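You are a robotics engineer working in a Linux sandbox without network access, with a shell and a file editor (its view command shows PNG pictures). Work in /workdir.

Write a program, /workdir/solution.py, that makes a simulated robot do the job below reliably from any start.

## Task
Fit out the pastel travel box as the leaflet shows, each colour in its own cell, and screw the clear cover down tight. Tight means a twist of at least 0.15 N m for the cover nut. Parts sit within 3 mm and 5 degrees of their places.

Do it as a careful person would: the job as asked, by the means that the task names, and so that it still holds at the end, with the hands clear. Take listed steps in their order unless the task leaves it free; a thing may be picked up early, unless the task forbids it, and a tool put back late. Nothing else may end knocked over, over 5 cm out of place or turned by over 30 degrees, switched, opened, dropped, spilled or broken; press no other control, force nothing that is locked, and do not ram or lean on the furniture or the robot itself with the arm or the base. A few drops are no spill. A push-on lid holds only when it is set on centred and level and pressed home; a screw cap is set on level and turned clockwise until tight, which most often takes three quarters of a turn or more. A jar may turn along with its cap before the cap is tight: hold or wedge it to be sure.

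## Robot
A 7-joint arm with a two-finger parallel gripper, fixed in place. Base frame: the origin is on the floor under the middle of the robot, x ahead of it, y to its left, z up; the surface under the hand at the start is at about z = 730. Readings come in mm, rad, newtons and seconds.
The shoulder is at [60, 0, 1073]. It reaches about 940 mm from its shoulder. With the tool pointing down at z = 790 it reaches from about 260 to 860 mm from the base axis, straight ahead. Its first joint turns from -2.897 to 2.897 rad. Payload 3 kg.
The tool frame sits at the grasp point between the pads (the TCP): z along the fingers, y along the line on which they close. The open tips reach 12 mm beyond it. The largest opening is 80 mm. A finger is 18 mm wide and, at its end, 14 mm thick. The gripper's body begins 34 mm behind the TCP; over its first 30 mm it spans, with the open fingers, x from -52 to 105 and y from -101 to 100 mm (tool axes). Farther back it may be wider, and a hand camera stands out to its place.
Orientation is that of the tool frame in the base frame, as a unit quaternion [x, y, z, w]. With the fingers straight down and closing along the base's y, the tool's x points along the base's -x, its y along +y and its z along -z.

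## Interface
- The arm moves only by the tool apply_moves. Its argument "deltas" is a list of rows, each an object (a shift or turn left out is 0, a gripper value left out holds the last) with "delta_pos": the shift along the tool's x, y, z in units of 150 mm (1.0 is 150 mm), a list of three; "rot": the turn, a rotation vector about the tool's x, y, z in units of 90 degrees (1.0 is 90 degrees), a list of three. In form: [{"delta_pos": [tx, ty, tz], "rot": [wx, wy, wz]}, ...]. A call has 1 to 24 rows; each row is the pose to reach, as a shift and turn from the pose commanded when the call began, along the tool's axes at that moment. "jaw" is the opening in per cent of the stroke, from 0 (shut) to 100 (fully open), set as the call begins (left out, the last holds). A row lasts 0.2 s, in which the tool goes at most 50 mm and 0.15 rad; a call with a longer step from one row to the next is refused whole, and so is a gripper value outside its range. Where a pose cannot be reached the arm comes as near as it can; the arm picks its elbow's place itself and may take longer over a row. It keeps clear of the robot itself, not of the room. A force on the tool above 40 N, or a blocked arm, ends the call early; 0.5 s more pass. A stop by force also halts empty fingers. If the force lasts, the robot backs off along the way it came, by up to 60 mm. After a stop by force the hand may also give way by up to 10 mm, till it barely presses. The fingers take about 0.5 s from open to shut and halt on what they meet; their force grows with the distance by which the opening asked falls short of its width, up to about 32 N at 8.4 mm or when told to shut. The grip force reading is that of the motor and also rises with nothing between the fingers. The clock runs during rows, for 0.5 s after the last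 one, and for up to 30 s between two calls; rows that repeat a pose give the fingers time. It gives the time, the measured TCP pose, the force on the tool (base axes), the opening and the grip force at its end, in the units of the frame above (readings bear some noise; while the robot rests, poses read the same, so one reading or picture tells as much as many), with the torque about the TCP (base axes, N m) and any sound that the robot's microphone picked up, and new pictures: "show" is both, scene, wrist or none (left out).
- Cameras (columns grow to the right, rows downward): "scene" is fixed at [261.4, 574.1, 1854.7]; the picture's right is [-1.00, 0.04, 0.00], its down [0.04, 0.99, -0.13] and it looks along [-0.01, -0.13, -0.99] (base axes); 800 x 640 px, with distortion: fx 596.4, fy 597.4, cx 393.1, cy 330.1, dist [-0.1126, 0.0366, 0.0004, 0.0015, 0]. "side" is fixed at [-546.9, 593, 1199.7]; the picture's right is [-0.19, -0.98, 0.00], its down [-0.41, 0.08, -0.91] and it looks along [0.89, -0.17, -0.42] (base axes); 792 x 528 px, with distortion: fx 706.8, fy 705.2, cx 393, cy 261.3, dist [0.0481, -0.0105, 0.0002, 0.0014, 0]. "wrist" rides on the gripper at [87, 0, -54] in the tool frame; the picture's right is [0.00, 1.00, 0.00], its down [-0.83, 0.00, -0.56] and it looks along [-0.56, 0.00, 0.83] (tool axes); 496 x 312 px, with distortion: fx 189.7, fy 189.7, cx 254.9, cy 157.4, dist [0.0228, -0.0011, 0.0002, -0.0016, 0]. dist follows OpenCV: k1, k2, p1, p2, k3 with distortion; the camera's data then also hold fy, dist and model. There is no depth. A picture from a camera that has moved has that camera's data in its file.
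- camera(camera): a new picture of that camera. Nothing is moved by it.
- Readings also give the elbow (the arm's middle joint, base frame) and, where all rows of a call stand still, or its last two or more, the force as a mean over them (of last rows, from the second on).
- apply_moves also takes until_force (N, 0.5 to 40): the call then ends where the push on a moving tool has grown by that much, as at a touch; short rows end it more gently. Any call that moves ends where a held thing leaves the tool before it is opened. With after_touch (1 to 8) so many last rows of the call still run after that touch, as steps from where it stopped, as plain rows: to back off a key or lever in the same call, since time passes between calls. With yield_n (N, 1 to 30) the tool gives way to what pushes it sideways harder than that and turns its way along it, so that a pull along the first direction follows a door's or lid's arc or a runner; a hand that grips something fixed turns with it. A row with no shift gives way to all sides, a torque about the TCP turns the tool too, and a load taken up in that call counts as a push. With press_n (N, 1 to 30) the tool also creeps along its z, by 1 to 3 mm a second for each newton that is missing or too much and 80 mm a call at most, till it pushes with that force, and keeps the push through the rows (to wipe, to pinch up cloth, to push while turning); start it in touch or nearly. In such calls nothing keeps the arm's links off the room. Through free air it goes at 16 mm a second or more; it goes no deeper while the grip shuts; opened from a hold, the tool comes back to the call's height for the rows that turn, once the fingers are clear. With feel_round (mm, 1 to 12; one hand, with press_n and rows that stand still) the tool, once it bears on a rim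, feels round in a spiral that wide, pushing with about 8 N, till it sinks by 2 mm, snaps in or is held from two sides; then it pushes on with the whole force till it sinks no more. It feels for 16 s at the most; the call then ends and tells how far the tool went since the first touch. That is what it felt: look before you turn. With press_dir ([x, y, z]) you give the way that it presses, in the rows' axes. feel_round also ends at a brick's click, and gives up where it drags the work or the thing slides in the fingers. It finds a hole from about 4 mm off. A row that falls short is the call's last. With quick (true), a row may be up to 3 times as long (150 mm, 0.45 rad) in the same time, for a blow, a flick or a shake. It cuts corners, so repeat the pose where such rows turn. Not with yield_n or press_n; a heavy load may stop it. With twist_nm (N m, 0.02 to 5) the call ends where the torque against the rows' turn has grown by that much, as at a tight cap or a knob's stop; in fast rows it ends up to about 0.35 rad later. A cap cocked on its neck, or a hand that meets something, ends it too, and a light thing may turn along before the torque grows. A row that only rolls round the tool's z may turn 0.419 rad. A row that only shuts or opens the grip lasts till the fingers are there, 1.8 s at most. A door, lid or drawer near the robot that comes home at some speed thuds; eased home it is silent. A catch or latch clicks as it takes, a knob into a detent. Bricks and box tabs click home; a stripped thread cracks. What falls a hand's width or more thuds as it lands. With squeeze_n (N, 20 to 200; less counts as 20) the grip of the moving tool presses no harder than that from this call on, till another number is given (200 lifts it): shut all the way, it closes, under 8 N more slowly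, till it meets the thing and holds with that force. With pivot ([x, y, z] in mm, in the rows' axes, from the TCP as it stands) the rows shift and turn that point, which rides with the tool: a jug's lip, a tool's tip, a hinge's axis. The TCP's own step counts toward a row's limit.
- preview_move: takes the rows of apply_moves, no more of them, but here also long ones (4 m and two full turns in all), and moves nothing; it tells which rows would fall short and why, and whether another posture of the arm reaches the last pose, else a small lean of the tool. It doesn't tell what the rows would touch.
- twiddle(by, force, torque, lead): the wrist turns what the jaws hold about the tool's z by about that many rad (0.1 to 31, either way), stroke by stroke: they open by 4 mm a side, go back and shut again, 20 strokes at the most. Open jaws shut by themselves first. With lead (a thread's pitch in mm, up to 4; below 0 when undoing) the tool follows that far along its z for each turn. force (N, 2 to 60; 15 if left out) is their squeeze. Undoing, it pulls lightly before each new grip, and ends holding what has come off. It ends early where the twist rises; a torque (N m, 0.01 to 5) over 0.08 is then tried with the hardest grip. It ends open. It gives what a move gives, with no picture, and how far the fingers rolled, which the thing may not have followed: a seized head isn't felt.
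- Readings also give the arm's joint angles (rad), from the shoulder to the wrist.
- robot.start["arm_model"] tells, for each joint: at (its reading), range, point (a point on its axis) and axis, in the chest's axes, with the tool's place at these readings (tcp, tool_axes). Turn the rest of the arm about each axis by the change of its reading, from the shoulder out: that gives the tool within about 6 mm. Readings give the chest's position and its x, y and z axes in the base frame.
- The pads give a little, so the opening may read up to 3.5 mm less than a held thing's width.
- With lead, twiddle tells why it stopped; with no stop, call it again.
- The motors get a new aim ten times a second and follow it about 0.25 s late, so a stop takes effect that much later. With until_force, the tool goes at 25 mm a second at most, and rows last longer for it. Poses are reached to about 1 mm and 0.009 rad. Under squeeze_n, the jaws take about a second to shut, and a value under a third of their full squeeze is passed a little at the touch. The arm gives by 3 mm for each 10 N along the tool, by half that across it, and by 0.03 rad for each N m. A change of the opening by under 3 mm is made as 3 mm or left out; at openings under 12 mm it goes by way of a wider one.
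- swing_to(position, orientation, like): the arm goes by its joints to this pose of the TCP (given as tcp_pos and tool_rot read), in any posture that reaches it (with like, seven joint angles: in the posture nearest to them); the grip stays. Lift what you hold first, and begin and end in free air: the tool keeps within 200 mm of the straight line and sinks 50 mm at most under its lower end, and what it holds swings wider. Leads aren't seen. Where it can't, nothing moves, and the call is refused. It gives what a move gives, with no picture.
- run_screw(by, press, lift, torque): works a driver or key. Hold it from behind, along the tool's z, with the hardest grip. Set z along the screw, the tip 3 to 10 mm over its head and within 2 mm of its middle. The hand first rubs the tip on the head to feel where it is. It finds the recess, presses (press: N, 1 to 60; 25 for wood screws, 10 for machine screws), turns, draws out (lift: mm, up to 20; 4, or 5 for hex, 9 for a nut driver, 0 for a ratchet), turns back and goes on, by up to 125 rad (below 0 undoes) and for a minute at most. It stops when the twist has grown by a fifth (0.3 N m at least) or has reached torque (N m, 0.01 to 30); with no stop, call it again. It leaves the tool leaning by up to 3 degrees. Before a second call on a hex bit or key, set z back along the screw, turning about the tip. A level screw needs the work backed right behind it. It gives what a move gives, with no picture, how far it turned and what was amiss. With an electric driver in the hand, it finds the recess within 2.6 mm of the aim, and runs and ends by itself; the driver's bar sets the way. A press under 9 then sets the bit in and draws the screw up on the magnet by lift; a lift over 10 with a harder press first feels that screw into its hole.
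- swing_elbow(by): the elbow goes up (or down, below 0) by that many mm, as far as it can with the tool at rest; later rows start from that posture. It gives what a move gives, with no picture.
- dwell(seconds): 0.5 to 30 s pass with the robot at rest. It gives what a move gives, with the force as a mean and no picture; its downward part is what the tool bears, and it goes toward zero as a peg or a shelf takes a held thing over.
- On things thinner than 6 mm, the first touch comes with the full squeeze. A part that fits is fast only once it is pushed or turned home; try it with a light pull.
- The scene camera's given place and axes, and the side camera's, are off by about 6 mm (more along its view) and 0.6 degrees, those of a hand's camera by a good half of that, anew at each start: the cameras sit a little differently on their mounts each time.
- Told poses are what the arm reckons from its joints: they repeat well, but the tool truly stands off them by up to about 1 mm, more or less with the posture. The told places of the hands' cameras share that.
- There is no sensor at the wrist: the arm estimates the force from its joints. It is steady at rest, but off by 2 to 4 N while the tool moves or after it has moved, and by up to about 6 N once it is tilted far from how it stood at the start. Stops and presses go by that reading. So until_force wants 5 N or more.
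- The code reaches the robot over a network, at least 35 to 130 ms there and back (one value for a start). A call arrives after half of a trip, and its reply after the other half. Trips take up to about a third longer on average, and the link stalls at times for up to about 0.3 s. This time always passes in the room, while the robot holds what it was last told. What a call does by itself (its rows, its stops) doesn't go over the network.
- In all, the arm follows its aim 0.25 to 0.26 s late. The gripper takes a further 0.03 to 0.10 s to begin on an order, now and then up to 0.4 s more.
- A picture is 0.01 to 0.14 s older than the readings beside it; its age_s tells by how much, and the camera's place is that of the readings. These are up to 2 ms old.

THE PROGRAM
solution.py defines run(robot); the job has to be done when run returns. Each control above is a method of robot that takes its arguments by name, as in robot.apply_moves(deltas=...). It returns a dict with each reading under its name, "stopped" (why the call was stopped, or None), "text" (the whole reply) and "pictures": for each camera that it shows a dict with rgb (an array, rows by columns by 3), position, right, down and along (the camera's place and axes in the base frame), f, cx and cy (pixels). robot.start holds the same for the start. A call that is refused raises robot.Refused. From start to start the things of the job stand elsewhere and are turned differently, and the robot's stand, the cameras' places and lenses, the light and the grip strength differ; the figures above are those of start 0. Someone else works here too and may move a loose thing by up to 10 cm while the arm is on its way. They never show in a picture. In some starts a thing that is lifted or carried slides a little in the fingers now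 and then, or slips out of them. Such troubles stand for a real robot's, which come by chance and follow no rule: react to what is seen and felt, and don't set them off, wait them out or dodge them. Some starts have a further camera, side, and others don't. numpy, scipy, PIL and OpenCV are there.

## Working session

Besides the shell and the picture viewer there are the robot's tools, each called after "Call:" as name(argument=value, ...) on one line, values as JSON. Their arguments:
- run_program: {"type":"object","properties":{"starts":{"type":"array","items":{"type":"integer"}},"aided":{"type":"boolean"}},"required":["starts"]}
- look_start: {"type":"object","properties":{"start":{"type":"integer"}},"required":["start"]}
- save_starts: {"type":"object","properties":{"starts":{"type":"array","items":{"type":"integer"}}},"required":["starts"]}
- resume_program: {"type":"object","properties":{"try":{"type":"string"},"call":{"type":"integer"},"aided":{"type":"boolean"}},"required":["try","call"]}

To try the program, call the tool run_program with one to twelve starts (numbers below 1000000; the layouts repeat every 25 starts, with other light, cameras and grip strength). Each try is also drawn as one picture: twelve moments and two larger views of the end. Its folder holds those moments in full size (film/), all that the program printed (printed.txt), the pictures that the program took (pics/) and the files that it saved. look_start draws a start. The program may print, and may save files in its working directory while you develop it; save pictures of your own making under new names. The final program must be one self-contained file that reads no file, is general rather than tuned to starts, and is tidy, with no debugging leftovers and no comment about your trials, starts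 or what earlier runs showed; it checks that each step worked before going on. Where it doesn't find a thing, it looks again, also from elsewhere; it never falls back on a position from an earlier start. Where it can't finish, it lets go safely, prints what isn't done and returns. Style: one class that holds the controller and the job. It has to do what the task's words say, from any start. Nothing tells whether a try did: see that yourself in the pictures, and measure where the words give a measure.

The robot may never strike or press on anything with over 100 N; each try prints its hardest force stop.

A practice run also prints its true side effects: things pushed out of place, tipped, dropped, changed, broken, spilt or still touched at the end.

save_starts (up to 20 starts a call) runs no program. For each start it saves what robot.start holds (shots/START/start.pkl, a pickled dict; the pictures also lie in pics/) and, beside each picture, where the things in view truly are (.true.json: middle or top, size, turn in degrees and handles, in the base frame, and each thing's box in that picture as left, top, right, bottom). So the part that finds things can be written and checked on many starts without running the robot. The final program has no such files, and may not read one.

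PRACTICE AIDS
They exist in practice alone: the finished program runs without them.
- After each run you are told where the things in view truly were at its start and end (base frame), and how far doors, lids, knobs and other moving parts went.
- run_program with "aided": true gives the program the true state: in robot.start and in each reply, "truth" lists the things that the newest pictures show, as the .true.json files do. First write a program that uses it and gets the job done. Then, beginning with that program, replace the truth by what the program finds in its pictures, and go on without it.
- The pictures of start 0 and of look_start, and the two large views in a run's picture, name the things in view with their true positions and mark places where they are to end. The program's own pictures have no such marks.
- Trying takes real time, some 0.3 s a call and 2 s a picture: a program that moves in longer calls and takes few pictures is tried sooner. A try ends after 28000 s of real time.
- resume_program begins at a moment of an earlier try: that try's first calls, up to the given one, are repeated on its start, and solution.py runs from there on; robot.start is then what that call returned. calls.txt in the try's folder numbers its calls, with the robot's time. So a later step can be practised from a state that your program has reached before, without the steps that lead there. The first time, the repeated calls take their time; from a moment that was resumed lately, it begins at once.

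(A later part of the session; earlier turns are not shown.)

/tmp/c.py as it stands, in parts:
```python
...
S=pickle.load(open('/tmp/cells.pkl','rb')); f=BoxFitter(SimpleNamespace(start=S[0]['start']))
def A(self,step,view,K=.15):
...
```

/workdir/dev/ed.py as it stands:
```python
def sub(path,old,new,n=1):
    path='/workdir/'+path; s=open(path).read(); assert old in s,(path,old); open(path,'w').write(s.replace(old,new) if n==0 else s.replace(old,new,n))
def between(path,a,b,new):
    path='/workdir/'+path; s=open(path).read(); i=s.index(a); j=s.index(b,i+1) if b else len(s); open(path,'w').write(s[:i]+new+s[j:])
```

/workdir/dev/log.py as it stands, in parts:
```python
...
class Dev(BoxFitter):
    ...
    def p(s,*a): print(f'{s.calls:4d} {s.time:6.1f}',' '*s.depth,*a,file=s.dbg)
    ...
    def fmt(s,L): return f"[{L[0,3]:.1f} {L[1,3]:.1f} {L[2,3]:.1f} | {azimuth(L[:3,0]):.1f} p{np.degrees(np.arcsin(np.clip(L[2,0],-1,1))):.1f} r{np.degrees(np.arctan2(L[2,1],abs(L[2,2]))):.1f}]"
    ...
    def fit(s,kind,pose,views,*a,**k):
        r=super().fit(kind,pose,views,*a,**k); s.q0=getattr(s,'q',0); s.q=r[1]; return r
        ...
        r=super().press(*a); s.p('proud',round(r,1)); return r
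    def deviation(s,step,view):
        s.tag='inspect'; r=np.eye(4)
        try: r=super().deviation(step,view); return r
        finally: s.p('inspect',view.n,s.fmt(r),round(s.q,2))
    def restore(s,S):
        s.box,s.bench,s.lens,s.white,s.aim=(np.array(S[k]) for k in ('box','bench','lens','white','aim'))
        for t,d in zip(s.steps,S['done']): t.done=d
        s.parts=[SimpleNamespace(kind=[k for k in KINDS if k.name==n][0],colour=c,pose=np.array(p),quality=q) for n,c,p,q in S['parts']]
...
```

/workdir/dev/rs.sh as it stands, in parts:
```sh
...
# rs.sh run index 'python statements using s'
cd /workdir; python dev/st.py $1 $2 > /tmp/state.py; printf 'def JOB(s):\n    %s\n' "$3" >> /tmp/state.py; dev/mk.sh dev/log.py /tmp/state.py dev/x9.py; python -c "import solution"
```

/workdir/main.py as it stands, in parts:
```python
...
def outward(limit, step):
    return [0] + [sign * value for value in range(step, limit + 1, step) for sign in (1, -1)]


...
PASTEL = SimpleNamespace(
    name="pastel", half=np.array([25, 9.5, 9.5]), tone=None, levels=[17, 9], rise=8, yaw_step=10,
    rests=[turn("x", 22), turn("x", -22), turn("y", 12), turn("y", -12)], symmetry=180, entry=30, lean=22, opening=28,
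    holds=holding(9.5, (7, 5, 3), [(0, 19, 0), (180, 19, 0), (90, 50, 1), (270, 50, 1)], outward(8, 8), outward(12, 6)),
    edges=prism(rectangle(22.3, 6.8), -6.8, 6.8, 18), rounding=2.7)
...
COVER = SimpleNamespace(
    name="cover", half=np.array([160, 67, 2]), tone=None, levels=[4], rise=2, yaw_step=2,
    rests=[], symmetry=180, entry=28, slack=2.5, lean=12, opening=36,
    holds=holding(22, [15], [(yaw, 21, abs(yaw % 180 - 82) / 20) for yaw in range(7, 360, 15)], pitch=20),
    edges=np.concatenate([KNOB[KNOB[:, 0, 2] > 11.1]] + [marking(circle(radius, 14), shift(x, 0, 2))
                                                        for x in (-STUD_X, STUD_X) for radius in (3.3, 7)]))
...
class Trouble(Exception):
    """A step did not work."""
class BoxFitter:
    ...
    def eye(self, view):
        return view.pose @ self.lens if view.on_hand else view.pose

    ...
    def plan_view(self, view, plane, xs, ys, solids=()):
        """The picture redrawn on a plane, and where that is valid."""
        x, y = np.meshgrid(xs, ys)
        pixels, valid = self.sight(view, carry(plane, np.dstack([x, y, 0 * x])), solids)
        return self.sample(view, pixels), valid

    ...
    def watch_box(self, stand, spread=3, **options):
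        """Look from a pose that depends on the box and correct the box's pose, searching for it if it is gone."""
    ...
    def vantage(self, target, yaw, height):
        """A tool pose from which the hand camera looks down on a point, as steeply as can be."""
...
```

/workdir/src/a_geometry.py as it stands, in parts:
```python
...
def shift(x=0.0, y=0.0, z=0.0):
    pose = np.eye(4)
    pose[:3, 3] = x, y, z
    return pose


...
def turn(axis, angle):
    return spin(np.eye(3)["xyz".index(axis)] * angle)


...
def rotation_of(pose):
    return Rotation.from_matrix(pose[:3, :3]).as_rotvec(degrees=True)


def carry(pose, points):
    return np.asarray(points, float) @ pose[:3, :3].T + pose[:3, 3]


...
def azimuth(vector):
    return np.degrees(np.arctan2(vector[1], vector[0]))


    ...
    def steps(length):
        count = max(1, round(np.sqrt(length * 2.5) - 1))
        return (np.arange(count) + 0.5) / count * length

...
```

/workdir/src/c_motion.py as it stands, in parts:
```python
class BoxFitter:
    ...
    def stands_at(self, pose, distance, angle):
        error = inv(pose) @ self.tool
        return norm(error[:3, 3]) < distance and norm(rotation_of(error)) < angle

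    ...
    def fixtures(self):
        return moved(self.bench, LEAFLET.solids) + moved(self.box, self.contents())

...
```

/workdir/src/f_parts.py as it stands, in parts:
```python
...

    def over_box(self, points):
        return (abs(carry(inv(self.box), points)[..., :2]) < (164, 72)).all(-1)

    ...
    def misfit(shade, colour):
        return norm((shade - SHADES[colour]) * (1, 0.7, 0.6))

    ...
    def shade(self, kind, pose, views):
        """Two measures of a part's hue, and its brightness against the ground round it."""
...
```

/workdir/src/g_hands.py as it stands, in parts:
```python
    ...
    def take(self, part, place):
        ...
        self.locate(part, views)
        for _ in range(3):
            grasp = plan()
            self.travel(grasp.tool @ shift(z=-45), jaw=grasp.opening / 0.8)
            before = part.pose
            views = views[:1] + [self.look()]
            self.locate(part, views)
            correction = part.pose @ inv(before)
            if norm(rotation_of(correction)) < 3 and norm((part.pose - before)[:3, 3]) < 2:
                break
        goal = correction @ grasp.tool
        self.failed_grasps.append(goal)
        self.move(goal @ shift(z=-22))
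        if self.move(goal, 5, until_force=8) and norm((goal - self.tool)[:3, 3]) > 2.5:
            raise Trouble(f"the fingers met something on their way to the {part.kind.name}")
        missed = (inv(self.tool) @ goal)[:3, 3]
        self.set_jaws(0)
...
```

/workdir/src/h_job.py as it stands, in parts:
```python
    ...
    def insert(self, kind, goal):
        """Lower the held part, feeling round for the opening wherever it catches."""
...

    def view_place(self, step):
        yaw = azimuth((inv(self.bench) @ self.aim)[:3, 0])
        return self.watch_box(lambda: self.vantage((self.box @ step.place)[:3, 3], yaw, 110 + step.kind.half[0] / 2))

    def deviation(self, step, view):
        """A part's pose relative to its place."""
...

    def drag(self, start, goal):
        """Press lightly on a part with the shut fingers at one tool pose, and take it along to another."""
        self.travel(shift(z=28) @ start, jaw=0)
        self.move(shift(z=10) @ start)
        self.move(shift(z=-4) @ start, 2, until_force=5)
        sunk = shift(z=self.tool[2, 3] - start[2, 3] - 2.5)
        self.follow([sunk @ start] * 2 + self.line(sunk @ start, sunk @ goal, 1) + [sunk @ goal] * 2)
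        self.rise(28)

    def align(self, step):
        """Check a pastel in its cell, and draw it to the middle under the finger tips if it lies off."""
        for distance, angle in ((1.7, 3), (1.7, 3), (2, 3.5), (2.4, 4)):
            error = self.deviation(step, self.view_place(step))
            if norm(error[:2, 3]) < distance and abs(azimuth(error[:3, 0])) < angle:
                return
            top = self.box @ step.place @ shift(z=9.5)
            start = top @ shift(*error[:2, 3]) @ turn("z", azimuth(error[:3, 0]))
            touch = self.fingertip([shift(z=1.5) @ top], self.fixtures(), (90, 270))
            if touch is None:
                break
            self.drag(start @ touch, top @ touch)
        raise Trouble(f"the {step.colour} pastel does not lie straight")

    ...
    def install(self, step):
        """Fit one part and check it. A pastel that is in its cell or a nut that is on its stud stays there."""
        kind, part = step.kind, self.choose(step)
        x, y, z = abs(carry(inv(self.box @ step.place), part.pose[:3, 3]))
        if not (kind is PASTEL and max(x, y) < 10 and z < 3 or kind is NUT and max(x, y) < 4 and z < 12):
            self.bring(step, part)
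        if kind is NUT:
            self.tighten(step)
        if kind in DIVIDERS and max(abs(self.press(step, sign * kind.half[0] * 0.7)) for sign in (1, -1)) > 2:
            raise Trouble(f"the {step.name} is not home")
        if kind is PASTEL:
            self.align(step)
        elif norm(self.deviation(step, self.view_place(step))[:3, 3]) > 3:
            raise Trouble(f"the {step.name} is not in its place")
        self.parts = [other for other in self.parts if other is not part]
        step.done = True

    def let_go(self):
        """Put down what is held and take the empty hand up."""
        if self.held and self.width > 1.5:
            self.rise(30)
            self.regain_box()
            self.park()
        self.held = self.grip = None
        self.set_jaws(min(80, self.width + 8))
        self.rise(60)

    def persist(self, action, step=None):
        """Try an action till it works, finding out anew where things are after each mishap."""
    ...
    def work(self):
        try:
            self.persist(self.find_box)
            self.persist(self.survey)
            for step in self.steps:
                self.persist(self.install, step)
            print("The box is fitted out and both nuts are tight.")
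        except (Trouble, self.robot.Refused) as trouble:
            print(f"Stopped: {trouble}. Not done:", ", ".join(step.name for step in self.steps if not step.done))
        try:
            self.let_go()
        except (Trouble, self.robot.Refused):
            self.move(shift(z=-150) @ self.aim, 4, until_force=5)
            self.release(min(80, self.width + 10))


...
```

```bash
cd /workdir && python - <<'E'
import sys,pickle; sys.path.insert(0,'dev')
from ed import *
between('src/h_job.py','    def view_place(self, step):','    def drag(self, start, goal):','''    def deviation(self, step):
        """Take a close look at a fitted part; give its pose relative to its place."""
        kind, yaw = step.kind, azimuth((inv(self.bench) @ self.aim)[:3, 0])
        view = self.watch_box(lambda: self.vantage((self.box @ step.place)[:3, 3], yaw, 110 + kind.half[0] / 2))
        place = self.box @ step.place
        guess, spread, likely = place, 3, True
        if kind is PASTEL:
            (score, guess), spread = self.spot_in_cell(place, view), 0.7
            likely = score > 0.25 and self.misfit(self.shade(kind, guess, [view]), step.colour) < 0.55
        hiding = [solid for solid in self.fixtures() if norm((solid[0] - place)[:3, 3]) > 1]
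        pose, quality = self.fit(kind, guess, [view], (spread, spread, 0.4, 0.3, 0.3, min(3, 120 / kind.half[0])), hiding)
        if quality < 0.27 or not likely:
            raise Trouble(f"the {step.name} is not in its place")
        return inv(place) @ pose

''')
between('src/h_job.py','        for distance, angle in ((1.7, 3)','            top = self.box','''        for distance, angle in ((1.4, 2.5), (1.6, 3), (2, 3.5), (2.3, 4)):
            error = self.deviation(step)
            if is_small(error, distance, angle):
                return
''')
sub('src/h_job.py','raise Trouble(f"the {step.colour} pastel does not lie straight")','raise Trouble(f"the {step.name} does not lie straight")')
sub('src/h_job.py','''        elif norm(self.deviation(step, self.view_place(step))[:3, 3]) > 3:''','''        elif not is_small(self.deviation(step), 3, 5):''')
sub('src/h_job.py','''    def let_go(self):''','''    def recheck(self, step):
        """Look at a fitted pastel once more; one that has shifted is fitted again."""
        if not step.done:
            return self.install(step)
        step.done = False
        if not is_small(self.deviation(step), 2.3, 4):
            raise Trouble(f"the {step.name} has shifted")
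        step.done = True

    def let_go(self):''')
sub('src/h_job.py','''            for step in self.steps:
                self.persist(self.install, step)''','''            for step in self.steps:
                for earlier in self.steps:
                    if step.kind is COVER and earlier.kind is PASTEL:
                        self.persist(self.recheck, earlier)
                self.persist(self.install, step)''')
sub('src/a_geometry.py','''def carry(pose, points):''','''def is_small(change, distance, angle):
    return norm(change[:3, 3]) < distance and norm(rotation_of(change)) < angle


def carry(pose, points):''')
sub('src/c_motion.py','''        error = inv(pose) @ self.tool
        return norm(error[:3, 3]) < distance and norm(rotation_of(error)) < angle''','''        return is_small(inv(pose) @ self.tool, distance, angle)''')
sub('src/g_hands.py','''            if norm(rotation_of(correction)) < 3 and norm((part.pose - before)[:3, 3]) < 2:''','''            if is_small(inv(before) @ part.pose, 2, 3):''')
sub('src/f_parts.py','''    def over_box(self, points):''','''    def spot_in_cell(self, place, view):
        """The best match near a place for a pastel's outline with no edge inside it: its score and pose."""
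        xs, ys = np.arange(-70, 71) / 2, np.arange(-44, 45) / 2
        best = (-np.inf, None)
        for yaw in outward(18, 3):
            plane = place @ turn("z", yaw)
            logs = np.log(self.plan_view(view, plane @ shift(z=8), xs, ys)[0] + 15)
            slopes = norm(np.gradient(2 * logs - logs.mean(2, keepdims=True), 0.5, axis=(0, 1)), axis=3)
            sides, ends = (cv2.blur(slope / (slope + 0.15), size) for slope, size in zip(slopes, ((80, 1), (1, 24))))
            border = np.array([np.roll(ends, 49, 1), np.roll(ends, -49, 1), np.roll(sides, 18, 0), np.roll(sides, -18, 0)])
            score = border.mean(0) + border.min(0) - maximum_filter(ends, (1, 90)) - maximum_filter(sides, (28, 1))
            score[(abs(xs) > 7) | (abs(ys) > 9)[:, None]] = -1
            row, column = np.unravel_index(score.argmax(), score.shape)
            if score.max() > best[0]:
                best = (score.max(), plane @ shift(xs[column], ys[row]))
        return best

    def over_box(self, points):''')
between('dev/log.py','    def deviation(s,step,view):','    def restore','''    def deviation(s,step):
        s.tag='inspect'; r=np.eye(4)
        try: r=super().deviation(step); return r
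        finally: s.p('inspect',len(s.log)-1,s.fmt(r),round(s.q,2),step.colour or '')
''')
E
dev/mk.sh dev/log.py; python -c "import solution"; python - <<'E'
import sys; sys.path.insert(0,'/tmp')
from c import *
for s in S[::60]:
    f.box,f.lens,f.white=s['box'],s['lens'],s['white']; st=f.steps[s['k']]
    a=A(f,st,s['view']); b=f.spot_in_cell(f.box@st.place,s['view']); print(a[0],b[0],abs(a[1]-b[1]).max())
E
```

```text
0.6135448 0.6135448 0.0
0.7810627 0.7810627 0.0
0.92854965 0.92854965 0.0
0.719355 0.719355 0.0
```

Call:
run_program(starts=[46,47,48,49,50,51,52,53,54,58,59,62])

```text
start 46: the program ran to its end; ended at 1411 s after 1084 calls; force stops 0; side effects: none; picture: runs/039_start46/film.png
truly, at the start (base frame, mm): pastel travel box middle [500.0, 387.0, 764.0], turned -45.0 degrees; short divider middle [380.0, 636.0, 747.0], turned -59.0 degrees; short divider middle [556.0, 511.0, 747.0], turned -45.0 degrees; short divider middle [570.0, 191.0, 747.0], turned -128.0 degrees; long divider middle [397.0, 284.0, 747.0], turned -45.0 degrees; long divider middle [423.0, 310.0, 747.0], turned -45.0 degrees; jumbo pastel middle [238.0, 432.0, 748.0], turned -27.0 degrees; jumbo pastel middle [184.0, 771.0, 739.0], turned -53.0 degrees; jumbo pastel middle [133.0, 626.0, 746.0], turned 148.0 degrees; jumbo pastel middle [165.0, 686.0, 739.0], turned -145.0 degrees; jumbo pastel middle [173.0, 529.0, 748.0], turned -19.0 degrees; jumbo pastel middle [328.0, 629.0, 748.0], turned -48.0 degrees; jumbo pastel middle [223.0, 614.0, 748.0], turned -133.0 degrees; jumbo pastel middle [280.0, 747.0, 748.0], turned 77.0 degrees; jumbo pastel middle [363.0, 544.0, 748.0], turned 169.0 degrees; jumbo pastel middle [368.0, 726.0,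 748.0], turned -126.0 degrees
truly, at the end (base frame, mm): pastel travel box middle [499.0, 388.0, 764.0], turned -45.0 degrees; short divider middle [506.0, 395.0, 755.0], turned -135.0 degrees; short divider middle [461.0, 441.0, 755.0], turned 45.0 degrees; short divider middle [551.0, 351.0, 755.0], turned -135.0 degrees; long divider middle [493.0, 382.0, 755.0], turned -45.0 degrees; long divider middle [519.0, 409.0, 755.0], turned -45.0 degrees; jumbo pastel middle [464.0, 491.0, 756.0], turned -44.0 degrees; jumbo pastel middle [510.0, 445.0, 756.0], turned -44.0 degrees; jumbo pastel middle [555.0, 400.0, 756.0], turned 136.0 degrees; jumbo pastel middle [600.0, 356.0, 756.0], turned 135.0 degrees; jumbo pastel middle [439.0, 462.0, 756.0], turned -45.0 degrees; jumbo pastel middle [484.0, 418.0, 756.0], turned -45.0 degrees; jumbo pastel middle [529.0, 373.0, 756.0], turned 136.0 degrees; jumbo pastel middle [573.0, 329.0, 756.0], turned -45.0 degrees; jumbo pastel middle [412.0, 435.0, 756.0], turned 135.0 degrees; jumbo pastel middle [457.0, 390.0, 756.0], turned 135.0 degrees
The box is fitted out and both nuts are tight.
done 20 real 1303

start 47: the program ran to its end; ended at 1233 s after 979 calls; force stops 0; side effects: none; picture: runs/039_start47/film.png
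truly, at the start (base frame, mm): pastel travel box middle [480.0, 414.0, 764.0], turned -45.0 degrees; short divider middle [382.0, 710.0, 747.0], turned -149.0 degrees; short divider middle [536.0, 539.0, 747.0], turned -45.0 degrees; short divider middle [644.0, 431.0, 747.0], turned -45.0 degrees; long divider middle [378.0, 312.0, 747.0], turned -45.0 degrees; long divider middle [403.0, 337.0, 747.0], turned -45.0 degrees; jumbo pastel middle [287.0, 611.0, 748.0], turned 158.0 degrees; jumbo pastel middle [6.0, 651.0, 739.0], turned 131.0 degrees; jumbo pastel middle [74.0, 784.0, 739.0], turned -15.0 degrees; jumbo pastel middle [225.0, 485.0, 748.0], turned -170.0 degrees; jumbo pastel middle [138.0, 545.0, 748.0], turned 108.0 degrees; jumbo pastel middle [285.0, 703.0, 748.0], turned 115.0 degrees; jumbo pastel middle [210.0, 652.0, 748.0], turned -38.0 degrees; jumbo pastel middle [376.0, 625.0, 748.0], turned 81.0 degrees; jumbo pastel middle [109.0, 716.0, 739.0], turned -3.0 degrees; jumbo pastel middle [268.0, 787.0, 748.0], turned 38.0 degrees
truly, at the end (base frame, mm): pastel travel box middle [481.0, 416.0, 764.0], turned -45.0 degrees; short divider middle [534.0, 377.0, 755.0], turned -135.0 degrees; short divider middle [444.0, 468.0, 755.0], turned 45.0 degrees; short divider middle [488.0, 423.0, 755.0], turned 45.0 degrees; long divider middle [475.0, 409.0, 755.0], turned -45.0 degrees; long divider middle [502.0, 436.0, 755.0], turned -45.0 degrees; jumbo pastel middle [448.0, 517.0, 756.0], turned 134.0 degrees; jumbo pastel middle [493.0, 472.0, 756.0], turned 135.0 degrees; jumbo pastel middle [538.0, 427.0, 756.0], turned -45.0 degrees; jumbo pastel middle [583.0, 381.0, 756.0], turned 135.0 degrees; jumbo pastel middle [421.0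, 490.0, 756.0], turned 135.0 degrees; jumbo pastel middle [466.0, 445.0, 756.0], turned 135.0 degrees; jumbo pastel middle [512.0, 400.0, 756.0], turned -45.0 degrees; jumbo pastel middle [558.0, 353.0, 756.0], turned 135.0 degrees; jumbo pastel middle [394.0, 464.0, 756.0], turned -45.0 degrees; jumbo pastel middle [438.0, 418.0, 756.0], turned -45.0 degrees
The box is fitted out and both nuts are tight.
done 20 real 1257

start 48: the program ran to its end; ended at 1107 s after 908 calls; force stops 0; side effects: none; picture: runs/039_start48/film.png
truly, at the start (base frame, mm): pastel travel box middle [507.0, 389.0, 764.0], turned -44.0 degrees; short divider middle [453.0, 620.0, 747.0], turned -44.0 degrees; short divider middle [562.0, 514.0, 747.0], turned -44.0 degrees; short divider middle [671.0, 408.0, 747.0], turned -44.0 degrees; long divider middle [406.0, 285.0, 747.0], turned -44.0 degrees; long divider middle [431.0, 311.0, 747.0], turned -44.0 degrees; jumbo pastel middle [268.0, 595.0, 748.0], turned -133.0 degrees; jumbo pastel middle [121.0, 718.0, 739.0], turned 30.0 degrees; jumbo pastel middle [324.0, 524.0, 748.0], turned -44.0 degrees; jumbo pastel middle [115.0, 618.0, 744.0], turned 132.0 degrees; jumbo pastel middle [178.0, 471.0, 748.0], turned 122.0 degrees; jumbo pastel middle [375.0, 591.0, 748.0], turned -4.0 degrees; jumbo pastel middle [208.0, 624.0, 748.0], turned 25.0 degrees; jumbo pastel middle [331.0, 722.0, 748.0], turned -36.0 degrees; jumbo pastel middle [265.0, 469.0, 748.0], turned -158.0 degrees; jumbo pastel middle [302.0, 673.0, 748.0], turned 0.0 degrees
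truly, at the end (base frame, mm): pastel travel box middle [510.0, 385.0, 764.0], turned -44.0 degrees; short divider middle [472.0, 437.0, 755.0], turned -134.0 degrees; short divider middle [517.0, 393.0, 755.0], turned -134.0 degrees; short divider middle [564.0, 348.0, 755.0], turned 46.0 degrees; long divider middle [504.0, 379.0, 755.0], turned -44.0 degrees; long divider middle [531.0, 406.0, 755.0], turned -44.0 degrees; jumbo pastel middle [475.0, 488.0, 756.0], turned 136.0 degrees; jumbo pastel middle [521.0, 443.0, 756.0], turned -44.0 degrees; jumbo pastel middle [568.0, 396.0, 756.0], turned -44.0 degrees; jumbo pastel middle [614.0, 351.0, 756.0], turned 136.0 degrees; jumbo pastel middle [449.0, 460.0, 756.0], turned 135.0 degrees; jumbo pastel middle [495.0, 415.0, 756.0], turned -44.0 degrees; jumbo pastel middle [540.0, 371.0, 756.0], turned -44.0 degrees; jumbo pastel middle [587.0, 325.0, 756.0], turned -44.0 degrees; jumbo pastel middle [422.0, 433.0, 756.0], turned 136.0 degrees; jumbo pastel middle [468.0, 388.0, 756.0], turned -44.0 degrees
The box is fitted out and both nuts are tight.
done 20 real 1203

start 49: the program ran to its end; ended at 1141 s after 905 calls; force stops 0; side effects: none; picture: runs/039_start49/film.png
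truly, at the start (base frame, mm): pastel travel box middle [424.0, 350.0, 764.0], turned -43.0 degrees; short divider middle [365.0, 580.0, 747.0], turned -43.0 degrees; short divider middle [476.0, 476.0, 747.0], turned -43.0 degrees; short divider middle [587.0, 372.0, 747.0], turned -43.0 degrees; long divider middle [324.0, 244.0, 747.0], turned -43.0 degrees; long divider middle [349.0, 271.0, 747.0], turned -43.0 degrees; jumbo pastel middle [-15.0, 612.0, 739.0], turned 90.0 degrees; jumbo pastel middle [123.0, 521.0, 748.0], turned -161.0 degrees; jumbo pastel middle [206.0, 576.0, 748.0], turned -165.0 degrees; jumbo pastel middle [171.0, 640.0, 748.0], turned 145.0 degrees; jumbo pastel middle [84.0, 696.0, 739.0], turned 133.0 degrees; jumbo pastel middle [195.0, 737.0, 746.0], turned 117.0 degrees; jumbo pastel middle [189.0, 499.0, 748.0], turned 58.0 degrees; jumbo pastel middle [285.0, 598.0, 748.0], turned -152.0 degrees; jumbo pastel middle [222.0, 443.0, 748.0], turned -39.0 degrees; jumbo pastel middle [252.0, 673.0, 748.0], turned -166.0 degrees
truly, at the end (base frame, mm): pastel travel box middle [422.0, 351.0, 764.0], turned -43.0 degrees; short divider middle [382.0, 402.0, 755.0], turned -133.0 degrees; short divider middle [429.0, 359.0, 755.0], turned -133.0 degrees; short divider middle [475.0, 315.0, 755.0], turned 47.0 degrees; long divider middle [415.0, 345.0, 755.0], turned -43.0 degrees; long divider middle [442.0, 372.0, 755.0], turned -43.0 degrees; jumbo pastel middle [384.0, 452.0, 756.0], turned 137.0 degrees; jumbo pastel middle [431.0, 409.0, 756.0], turned 137.0 degrees; jumbo pastel middle [478.0, 365.0, 756.0], turned 138.0 degrees; jumbo pastel middle [525.0, 320.0, 756.0], turned 137.0 degrees; jumbo pastel middle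 [359.0, 424.0, 756.0], turned 137.0 degrees; jumbo pastel middle [406.0, 381.0, 756.0], turned 137.0 degrees; jumbo pastel middle [452.0, 337.0, 756.0], turned -43.0 degrees; jumbo pastel middle [498.0, 293.0, 756.0], turned 137.0 degrees; jumbo pastel middle [333.0, 396.0, 756.0], turned -43.0 degrees; jumbo pastel middle [379.0, 353.0, 756.0], turned 137.0 degrees
The box is fitted out and both nuts are tight.
done 20 real 1227

start 50: the program ran to its end; ended at 1547 s after 715 calls; force stops 0; side effects: none; picture: runs/039_start50/film.png
truly, at the start (base frame, mm): pastel travel box middle [429.0, 387.0, 764.0], turned -45.0 degrees; short divider middle [203.0, 771.0, 745.0], turned 126.0 degrees; short divider middle [448.0, 571.0, 747.0], turned -45.0 degrees; short divider middle [593.0, 404.0, 747.0], turned -45.0 degrees; long divider middle [327.0, 284.0, 747.0], turned -45.0 degrees; long divider middle [352.0, 310.0, 747.0], turned -45.0 degrees; jumbo pastel middle [215.0, 587.0, 748.0], turned -46.0 degrees; jumbo pastel middle [98.0, 517.0, 748.0], turned 58.0 degrees; jumbo pastel middle [150.0, 436.0, 748.0], turned 30.0 degrees; jumbo pastel middle [122.0, 667.0, 748.0], turned -89.0 degrees; jumbo pastel middle [51.0, 560.0, 748.0], turned 67.0 degrees; jumbo pastel middle [375.0, 713.0, 748.0], turned -93.0 degrees; jumbo pastel middle [175.0, 634.0, 748.0], turned 51.0 degrees; jumbo pastel middle [315.0, 571.0, 748.0], turned -49.0 degrees; jumbo pastel middle [186.0, 525.0, 748.0], turned -101.0 degrees; jumbo pastel middle [273.0, 696.0, 748.0], turned -106.0 degrees
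truly, at the end (base frame, mm): pastel travel box middle [429.0, 387.0, 764.0], turned -45.0 degrees; short divider middle [203.0, 771.0, 745.0], turned 126.0 degrees; short divider middle [448.0, 571.0, 747.0], turned -45.0 degrees; short divider middle [593.0, 404.0, 747.0], turned -45.0 degrees; long divider middle [327.0, 284.0, 747.0], turned -45.0 degrees; long divider middle [352.0, 310.0, 747.0], turned -45.0 degrees; jumbo pastel middle [215.0, 587.0, 748.0], turned -46.0 degrees; jumbo pastel middle [98.0, 517.0, 748.0], turned 58.0 degrees; jumbo pastel middle [150.0, 436.0, 748.0], turned 30.0 degrees; jumbo pastel middle [122.0, 667.0, 748.0], turned -89.0 degrees; jumbo pastel middle [51.0, 560.0, 748.0], turned 67.0 degrees; jumbo pastel middle [244.0, 487.0, 748.0], turned -123.0 degrees; jumbo pastel middle [175.0, 634.0, 748.0], turned 51.0 degrees; jumbo pastel middle [232.0, 416.0, 748.0], turned 40.0 degrees; jumbo pastel middle [186.0, 525.0, 748.0], turned -101.0 degrees; jumbo pastel middle [273.0, 696.0, 748.0], turned -106.0 degrees
Stopped: the hand cannot get at the short divider. Not done: short divider, short divider, short divider, long divider, long divider, yellow pastel, orange pastel, red pastel, pink pastel, green pastel, teal pastel, blue pastel, purple pastel, white pastel, grey pastel, brown pastel, black pastel, cover, nut, nut
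done 0 real 1597

start 51: the program ran to its end; ended at 1184 s after 936 calls; force stops 0; side effects: none; picture: runs/039_start51/film.png
truly, at the start (base frame, mm): pastel travel box middle [429.0, 387.0, 764.0], turned -45.0 degrees; short divider middle [378.0, 619.0, 747.0], turned -45.0 degrees; short divider middle [325.0, 684.0, 747.0], turned -126.0 degrees; short divider middle [593.0, 404.0, 747.0], turned -45.0 degrees; long divider middle [352.0, 221.0, 747.0], turned 135.0 degrees; long divider middle [352.0, 310.0, 747.0], turned -45.0 degrees; jumbo pastel middle [204.0, 674.0, 748.0], turned -28.0 degrees; jumbo pastel middle [126.0, 648.0, 748.0], turned 48.0 degrees; jumbo pastel middle [183.0, 558.0, 748.0], turned -105.0 degrees; jumbo pastel middle [6.0, 692.0, 739.0], turned -20.0 degrees; jumbo pastel middle [289.0, 524.0, 748.0], turned -144.0 degrees; jumbo pastel middle [323.0, 609.0, 748.0], turned 16.0 degrees; jumbo pastel middle [120.0, 748.0, 739.0], turned 138.0 degrees; jumbo pastel middle [436.0, 553.0, 748.0], turned -126.0 degrees; jumbo pastel middle [218.0, 433.0, 748.0], turned 64.0 degrees; jumbo pastel middle [186.0, 762.0, 745.0], turned 133.0 degrees
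truly, at the end (base frame, mm): pastel travel box middle [432.0, 384.0, 764.0], turned -45.0 degrees; short divider middle [394.0, 436.0, 755.0], turned -135.0 degrees; short divider middle [484.0, 346.0, 755.0], turned -135.0 degrees; short divider middle [439.0, 391.0, 755.0], turned 45.0 degrees; long divider middle [426.0, 377.0, 755.0], turned 135.0 degrees; long divider middle [453.0, 404.0, 755.0], turned -45.0 degrees; jumbo pastel middle [399.0, 485.0, 756.0], turned -45.0 degrees; jumbo pastel middle [443.0, 441.0, 756.0], turned -45.0 degrees; jumbo pastel middle [490.0, 394.0, 756.0], turned 135.0 degrees; jumbo pastel middle [535.0, 349.0, 756.0], turned -45.0 degrees; jumbo pastel middle [372.0, 459.0, 756.0], turned 135.0 degrees; jumbo pastel middle [417.0, 413.0, 756.0], turned -45.0 degrees; jumbo pastel middle [464.0, 367.0, 756.0], turned 135.0 degrees; jumbo pastel middle [508.0, 322.0, 756.0], turned 134.0 degrees; jumbo pastel middle [345.0, 432.0, 756.0], turned 135.0 degrees; jumbo pastel middle [391.0, 387.0, 756.0], turned 131.0 degrees
The box is fitted out and both nuts are tight.
done 20 real 1202

start 52: the program ran to its end; ended at 1054 s after 892 calls; force stops 0; side effects: none; picture: runs/039_start52/film.png
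truly, at the start (base frame, mm): pastel travel box middle [436.0, 391.0, 764.0], turned -44.0 degrees; short divider middle [382.0, 622.0, 747.0], turned -44.0 degrees; short divider middle [491.0, 516.0, 747.0], turned -44.0 degrees; short divider middle [599.0, 410.0, 747.0], turned -44.0 degrees; long divider middle [334.0, 287.0, 747.0], turned -44.0 degrees; long divider middle [359.0, 313.0, 747.0], turned -44.0 degrees; jumbo pastel middle [173.0, 686.0, 748.0], turned 100.0 degrees; jumbo pastel middle [220.0, 611.0, 748.0], turned 78.0 degrees; jumbo pastel middle [278.0, 531.0, 748.0], turned -50.0 degrees; jumbo pastel middle [46.0, 526.0, 748.0], turned 148.0 degrees; jumbo pastel middle [124.0, 725.0, 739.0], turned -151.0 degrees; jumbo pastel middle [243.0, 692.0, 748.0], turned 117.0 degrees; jumbo pastel middle [160.0, 545.0, 748.0], turned -55.0 degrees; jumbo pastel middle [318.0, 704.0, 748.0], turned -94.0 degrees; jumbo pastel middle [301.0, 577.0, 748.0], turned -45.0 degrees; jumbo pastel middle [201.0, 748.0, 748.0], turned 163.0 degrees
truly, at the end (base frame, mm): pastel travel box middle [435.0, 389.0, 764.0], turned -44.0 degrees; short divider middle [396.0, 441.0, 755.0], turned -134.0 degrees; short divider middle [442.0, 396.0, 755.0], turned -134.0 degrees; short divider middle [488.0, 352.0, 755.0], turned 46.0 degrees; long divider middle [429.0, 383.0, 755.0], turned -44.0 degrees; long divider middle [455.0, 410.0, 755.0], turned -44.0 degrees; jumbo pastel middle [399.0, 491.0, 756.0], turned 136.0 degrees; jumbo pastel middle [445.0, 447.0, 756.0], turned 136.0 degrees; jumbo pastel middle [491.0, 401.0, 756.0], turned -45.0 degrees; jumbo pastel middle [537.0, 356.0, 756.0], turned 136.0 degrees; jumbo pastel middle [372.0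, 464.0, 756.0], turned 136.0 degrees; jumbo pastel middle [419.0, 418.0, 756.0], turned 136.0 degrees; jumbo pastel middle [465.0, 374.0, 756.0], turned -45.0 degrees; jumbo pastel middle [510.0, 329.0, 756.0], turned 136.0 degrees; jumbo pastel middle [346.0, 436.0, 756.0], turned -45.0 degrees; jumbo pastel middle [392.0, 392.0, 756.0], turned 135.0 degrees
The box is fitted out and both nuts are tight.
done 20 real 1197

start 53: the program ran to its end; ended at 1103 s after 911 calls; force stops 0; side effects: none; picture: runs/039_start53/film.png
truly, at the start (base frame, mm): pastel travel box middle [429.0, 387.0, 764.0], turned -45.0 degrees; short divider middle [322.0, 713.0, 747.0], turned -149.0 degrees; short divider middle [486.0, 511.0, 747.0], turned -45.0 degrees; short divider middle [593.0, 404.0, 747.0], turned -45.0 degrees; long divider middle [356.0, 229.0, 747.0], turned 128.0 degrees; long divider middle [243.0, 424.0, 747.0], turned -48.0 degrees; jumbo pastel middle [120.0, 527.0, 748.0], turned 51.0 degrees; jumbo pastel middle [182.0, 641.0, 748.0], turned 143.0 degrees; jumbo pastel middle [103.0, 592.0, 748.0], turned -167.0 degrees; jumbo pastel middle [14.0, 678.0, 739.0], turned 45.0 degrees; jumbo pastel middle [40.0, 628.0, 739.0], turned -105.0 degrees; jumbo pastel middle [377.0, 595.0, 748.0], turned -52.0 degrees; jumbo pastel middle [98.0, 733.0, 739.0], turned -179.0 degrees; jumbo pastel middle [315.0, 571.0, 748.0], turned -49.0 degrees; jumbo pastel middle [239.0, 587.0, 748.0], turned -31.0 degrees; jumbo pastel middle [178.0, 718.0, 748.0], turned 52.0 degrees
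truly, at the end (base frame, mm): pastel travel box middle [432.0, 388.0, 764.0], turned -45.0 degrees; short divider middle [485.0, 349.0, 755.0], turned -135.0 degrees; short divider middle [395.0, 440.0, 755.0], turned 45.0 degrees; short divider middle [439.0, 394.0, 755.0], turned 45.0 degrees; long divider middle [426.0, 381.0, 755.0], turned 135.0 degrees; long divider middle [453.0, 407.0, 755.0], turned -45.0 degrees; jumbo pastel middle [398.0, 489.0, 756.0], turned -45.0 degrees; jumbo pastel middle [444.0, 443.0, 756.0], turned 135.0 degrees; jumbo pastel middle [489.0, 397.0, 756.0], turned 135.0 degrees; jumbo pastel middle [534.0, 352.0, 756.0], turned -45.0 degrees; jumbo pastel middle [371.0, 462.0, 756.0], turned 135.0 degrees; jumbo pastel middle [418.0, 416.0, 756.0], turned -45.0 degrees; jumbo pastel middle [462.0, 371.0, 756.0], turned 135.0 degrees; jumbo pastel middle [508.0, 325.0, 756.0], turned -45.0 degrees; jumbo pastel middle [345.0, 435.0, 756.0], turned -45.0 degrees; jumbo pastel middle [389.0, 390.0, 756.0], turned -45.0 degrees
The box is fitted out and both nuts are tight.
done 20 real 1144

start 54: the program ran to its end; ended at 1469 s after 1105 calls; force stops 0; side effects: none; picture: runs/039_start54/film.png
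truly, at the start (base frame, mm): pastel travel box middle [493.0, -323.0, 764.0], turned -135.0 degrees; short divider middle [917.0, -109.0, 738.0], turned 124.0 degrees; short divider middle [617.0, -380.0, 747.0], turned -135.0 degrees; short divider middle [510.0, -487.0, 747.0], turned -135.0 degrees; long divider middle [390.0, -221.0, 747.0], turned -135.0 degrees; long divider middle [416.0, -246.0, 747.0], turned -135.0 degrees; jumbo pastel middle [861.0, 78.0, 739.0], turned 76.0 degrees; jumbo pastel middle [692.0, -61.0, 748.0], turned 57.0 degrees; jumbo pastel middle [611.0, -130.0, 748.0], turned -8.0 degrees; jumbo pastel middle [697.0, 64.0, 748.0], turned -45.0 degrees; jumbo pastel middle [635.0, 8.0, 748.0], turned 18.0 degrees; jumbo pastel middle [812.0, -269.0, 748.0], turned -39.0 degrees; jumbo pastel middle [579.0, -67.0, 748.0], turned -44.0 degrees; jumbo pastel middle [723.0, -244.0, 748.0], turned -33.0 degrees; jumbo pastel middle [541.0, -111.0, 748.0], turned -108.0 degrees; jumbo pastel middle [846.0, -185.0, 748.0], turned -100.0 degrees
truly, at the end (base frame, mm): pastel travel box middle [492.0, -330.0, 764.0], turned -135.0 degrees; short divider middle [453.0, -383.0, 755.0], turned 135.0 degrees; short divider middle [499.0, -337.0, 755.0], turned 135.0 degrees; short divider middle [544.0, -292.0, 755.0], turned -45.0 degrees; long divider middle [485.0, -324.0, 755.0], turned -135.0 degrees; long divider middle [512.0, -351.0, 755.0], turned -135.0 degrees; jumbo pastel middle [593.0, -298.0, 756.0], turned 45.0 degrees; jumbo pastel middle [548.0, -342.0, 756.0], turned 44.0 degrees; jumbo pastel middle [501.0, -387.0, 756.0], turned 45.0 degrees; jumbo pastel middle [458.0, -431.0, 756.0], turned -136.0 degrees; jumbo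 pastel middle [566.0, -271.0, 756.0], turned 45.0 degrees; jumbo pastel middle [521.0, -315.0, 756.0], turned -135.0 degrees; jumbo pastel middle [476.0, -360.0, 756.0], turned -135.0 degrees; jumbo pastel middle [432.0, -404.0, 756.0], turned -135.0 degrees; jumbo pastel middle [541.0, -243.0, 756.0], turned -135.0 degrees; jumbo pastel middle [496.0, -287.0, 756.0], turned -135.0 degrees
The box is fitted out and both nuts are tight.
done 20 real 1419

start 58: the program ran to its end; ended at 1072 s after 900 calls; force stops 0; side effects: none; picture: runs/039_start58/film.png
truly, at the start (base frame, mm): pastel travel box middle [419.0, 422.0, 764.0], turned -44.0 degrees; short divider middle [363.0, 653.0, 747.0], turned -44.0 degrees; short divider middle [410.0, 571.0, 747.0], turned -39.0 degrees; short divider middle [582.0, 442.0, 747.0], turned -44.0 degrees; long divider middle [320.0, 275.0, 747.0], turned 138.0 degrees; long divider middle [343.0, 343.0, 747.0], turned -44.0 degrees; jumbo pastel middle [96.0, 744.0, 739.0], turned 56.0 degrees; jumbo pastel middle [99.0, 631.0, 748.0], turned -46.0 degrees; jumbo pastel middle [13.0, 576.0, 748.0], turned -61.0 degrees; jumbo pastel middle [1.0, 652.0, 739.0], turned 35.0 degrees; jumbo pastel middle [153.0, 677.0, 748.0], turned 8.0 degrees; jumbo pastel middle [317.0, 624.0, 748.0], turned 83.0 degrees; jumbo pastel middle [197.0, 610.0, 748.0], turned 25.0 degrees; jumbo pastel middle [331.0, 733.0, 748.0], turned -37.0 degrees; jumbo pastel middle [234.0, 514.0, 748.0], turned -84.0 degrees; jumbo pastel middle [265.0, 762.0, 748.0], turned 138.0 degrees
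truly, at the end (base frame, mm): pastel travel box middle [402.0, 407.0, 764.0], turned -44.0 degrees; short divider middle [409.0, 414.0, 755.0], turned -134.0 degrees; short divider middle [455.0, 370.0, 755.0], turned -134.0 degrees; short divider middle [363.0, 458.0, 755.0], turned 46.0 degrees; long divider middle [395.0, 401.0, 755.0], turned 136.0 degrees; long divider middle [422.0, 428.0, 755.0], turned -44.0 degrees; jumbo pastel middle [366.0, 507.0, 756.0], turned -44.0 degrees; jumbo pastel middle [412.0, 463.0, 756.0], turned -44.0 degrees; jumbo pastel middle [459.0, 419.0, 756.0], turned -44.0 degrees; jumbo pastel middle [504.0, 375.0, 756.0], turned -44.0 degrees; jumbo pastel middle [339.0, 481.0, 756.0], turned -44.0 degrees; jumbo pastel middle [387.0, 435.0, 756.0], turned 136.0 degrees; jumbo pastel middle [431.0, 393.0, 756.0], turned -44.0 degrees; jumbo pastel middle [478.0, 349.0, 756.0], turned -44.0 degrees; jumbo pastel middle [313.0, 454.0, 756.0], turned -44.0 degrees; jumbo pastel middle [359.0, 408.0, 756.0], turned 137.0 degrees
The box is fitted out and both nuts are tight.
done 20 real 1170

start 59: the program ran to its end; ended at 1023 s after 657 calls; force stops 0; side effects: none; picture: runs/039_start59/film.png
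truly, at the start (base frame, mm): pastel travel box middle [442.0, 446.0, 764.0], turned -45.0 degrees; short divider middle [391.0, 678.0, 747.0], turned -45.0 degrees; short divider middle [499.0, 570.0, 747.0], turned -45.0 degrees; short divider middle [606.0, 462.0, 747.0], turned -45.0 degrees; long divider middle [306.0, 334.0, 747.0], turned 129.0 degrees; long divider middle [365.0, 369.0, 747.0], turned -45.0 degrees; jumbo pastel middle [71.0, 764.0, 739.0], turned 91.0 degrees; jumbo pastel middle [134.0, 551.0, 748.0], turned 11.0 degrees; jumbo pastel middle [286.0, 588.0, 748.0], turned -51.0 degrees; jumbo pastel middle [86.0, 592.0, 748.0], turned 13.0 degrees; jumbo pastel middle [157.0, 708.0, 748.0], turned -24.0 degrees; jumbo pastel middle [218.0, 820.0, 748.0], turned -14.0 degrees; jumbo pastel middle [35.0, 705.0, 739.0], turned -1.0 degrees; jumbo pastel middle [382.0, 768.0, 748.0], turned -56.0 degrees; jumbo pastel middle [214.0, 539.0, 748.0], turned 50.0 degrees; jumbo pastel middle [285.0, 707.0, 748.0], turned -41.0 degrees
truly, at the end (base frame, mm): pastel travel box middle [444.0, 447.0, 764.0], turned -45.0 degrees; short divider middle [406.0, 500.0, 755.0], turned -135.0 degrees; short divider middle [451.0, 454.0, 755.0], turned -135.0 degrees; short divider middle [496.0, 409.0, 755.0], turned 45.0 degrees; long divider middle [438.0, 441.0, 755.0], turned 135.0 degrees; long divider middle [464.0, 468.0, 755.0], turned -45.0 degrees; jumbo pastel middle [411.0, 549.0, 756.0], turned 135.0 degrees; jumbo pastel middle [456.0, 504.0, 756.0], turned -45.0 degrees; jumbo pastel middle [500.0, 457.0, 756.0], turned -45.0 degrees; jumbo pastel middle [545.0, 413.0, 756.0], turned -45.0 degrees; jumbo pastel middle [384.0, 522.0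, 756.0], turned -46.0 degrees; jumbo pastel middle [429.0, 476.0, 756.0], turned -45.0 degrees; jumbo pastel middle [473.0, 431.0, 756.0], turned -45.0 degrees; jumbo pastel middle [382.0, 768.0, 748.0], turned -56.0 degrees; jumbo pastel middle [214.0, 539.0, 748.0], turned 50.0 degrees; jumbo pastel middle [273.0, 587.0, 748.0], turned -72.0 degrees
Stopped: the hand cannot get at the pastel. Not done: purple pastel, white pastel, grey pastel, brown pastel, black pastel, cover, nut, nut
done 12 real 1053

start 62: the program ran to its end; ended at 1179 s after 931 calls; force stops 0; side effects: none; picture: runs/039_start62/film.png
truly, at the start (base frame, mm): pastel travel box middle [465.0, 422.0, 764.0], turned -45.0 degrees; short divider middle [400.0, 763.0, 747.0], turned -94.0 degrees; short divider middle [521.0, 547.0, 747.0], turned -45.0 degrees; short divider middle [629.0, 439.0, 747.0], turned -45.0 degrees; long divider middle [392.0, 265.0, 747.0], turned 123.0 degrees; long divider middle [387.0, 345.0, 747.0], turned -45.0 degrees; jumbo pastel middle [268.0, 414.0, 748.0], turned -48.0 degrees; jumbo pastel middle [130.0, 794.0, 739.0], turned -49.0 degrees; jumbo pastel middle [333.0, 595.0, 748.0], turned -113.0 degrees; jumbo pastel middle [204.0, 555.0, 748.0], turned 15.0 degrees; jumbo pastel middle [134.0, 525.0, 748.0], turned 176.0 degrees; jumbo pastel middle [363.0, 663.0, 748.0], turned 104.0 degrees; jumbo pastel middle [212.0, 730.0, 748.0], turned -129.0 degrees; jumbo pastel middle [281.0, 762.0, 748.0], turned -144.0 degrees; jumbo pastel middle [49.0, 710.0, 739.0], turned -176.0 degrees; jumbo pastel middle [229.0, 820.0, 739.0], turned -123.0 degrees
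truly, at the end (base frame, mm): pastel travel box middle [473.0, 427.0, 764.0], turned -45.0 degrees; short divider middle [526.0, 389.0, 755.0], turned -135.0 degrees; short divider middle [480.0, 434.0, 755.0], turned -135.0 degrees; short divider middle [435.0, 479.0, 755.0], turned 45.0 degrees; long divider middle [467.0, 420.0, 755.0], turned 135.0 degrees; long divider middle [494.0, 447.0, 755.0], turned -45.0 degrees; jumbo pastel middle [439.0, 528.0, 756.0], turned -45.0 degrees; jumbo pastel middle [485.0, 483.0, 756.0], turned -45.0 degrees; jumbo pastel middle [529.0, 438.0, 756.0], turned 135.0 degrees; jumbo pastel middle [575.0, 393.0, 756.0], turned -45.0 degrees; jumbo pastel middle [412.0, 501.0, 756.0], turned 135.0 degrees; jumbo pastel middle [458.0, 456.0, 756.0], turned 136.0 degrees; jumbo pastel middle [504.0, 410.0, 756.0], turned 135.0 degrees; jumbo pastel middle [548.0, 366.0, 756.0], turned 135.0 degrees; jumbo pastel middle [385.0, 473.0, 756.0], turned 135.0 degrees; jumbo pastel middle [431.0, 429.0, 756.0], turned 135.0 degrees
The box is fitted out and both nuts are tight.
done 20 real 1240
```

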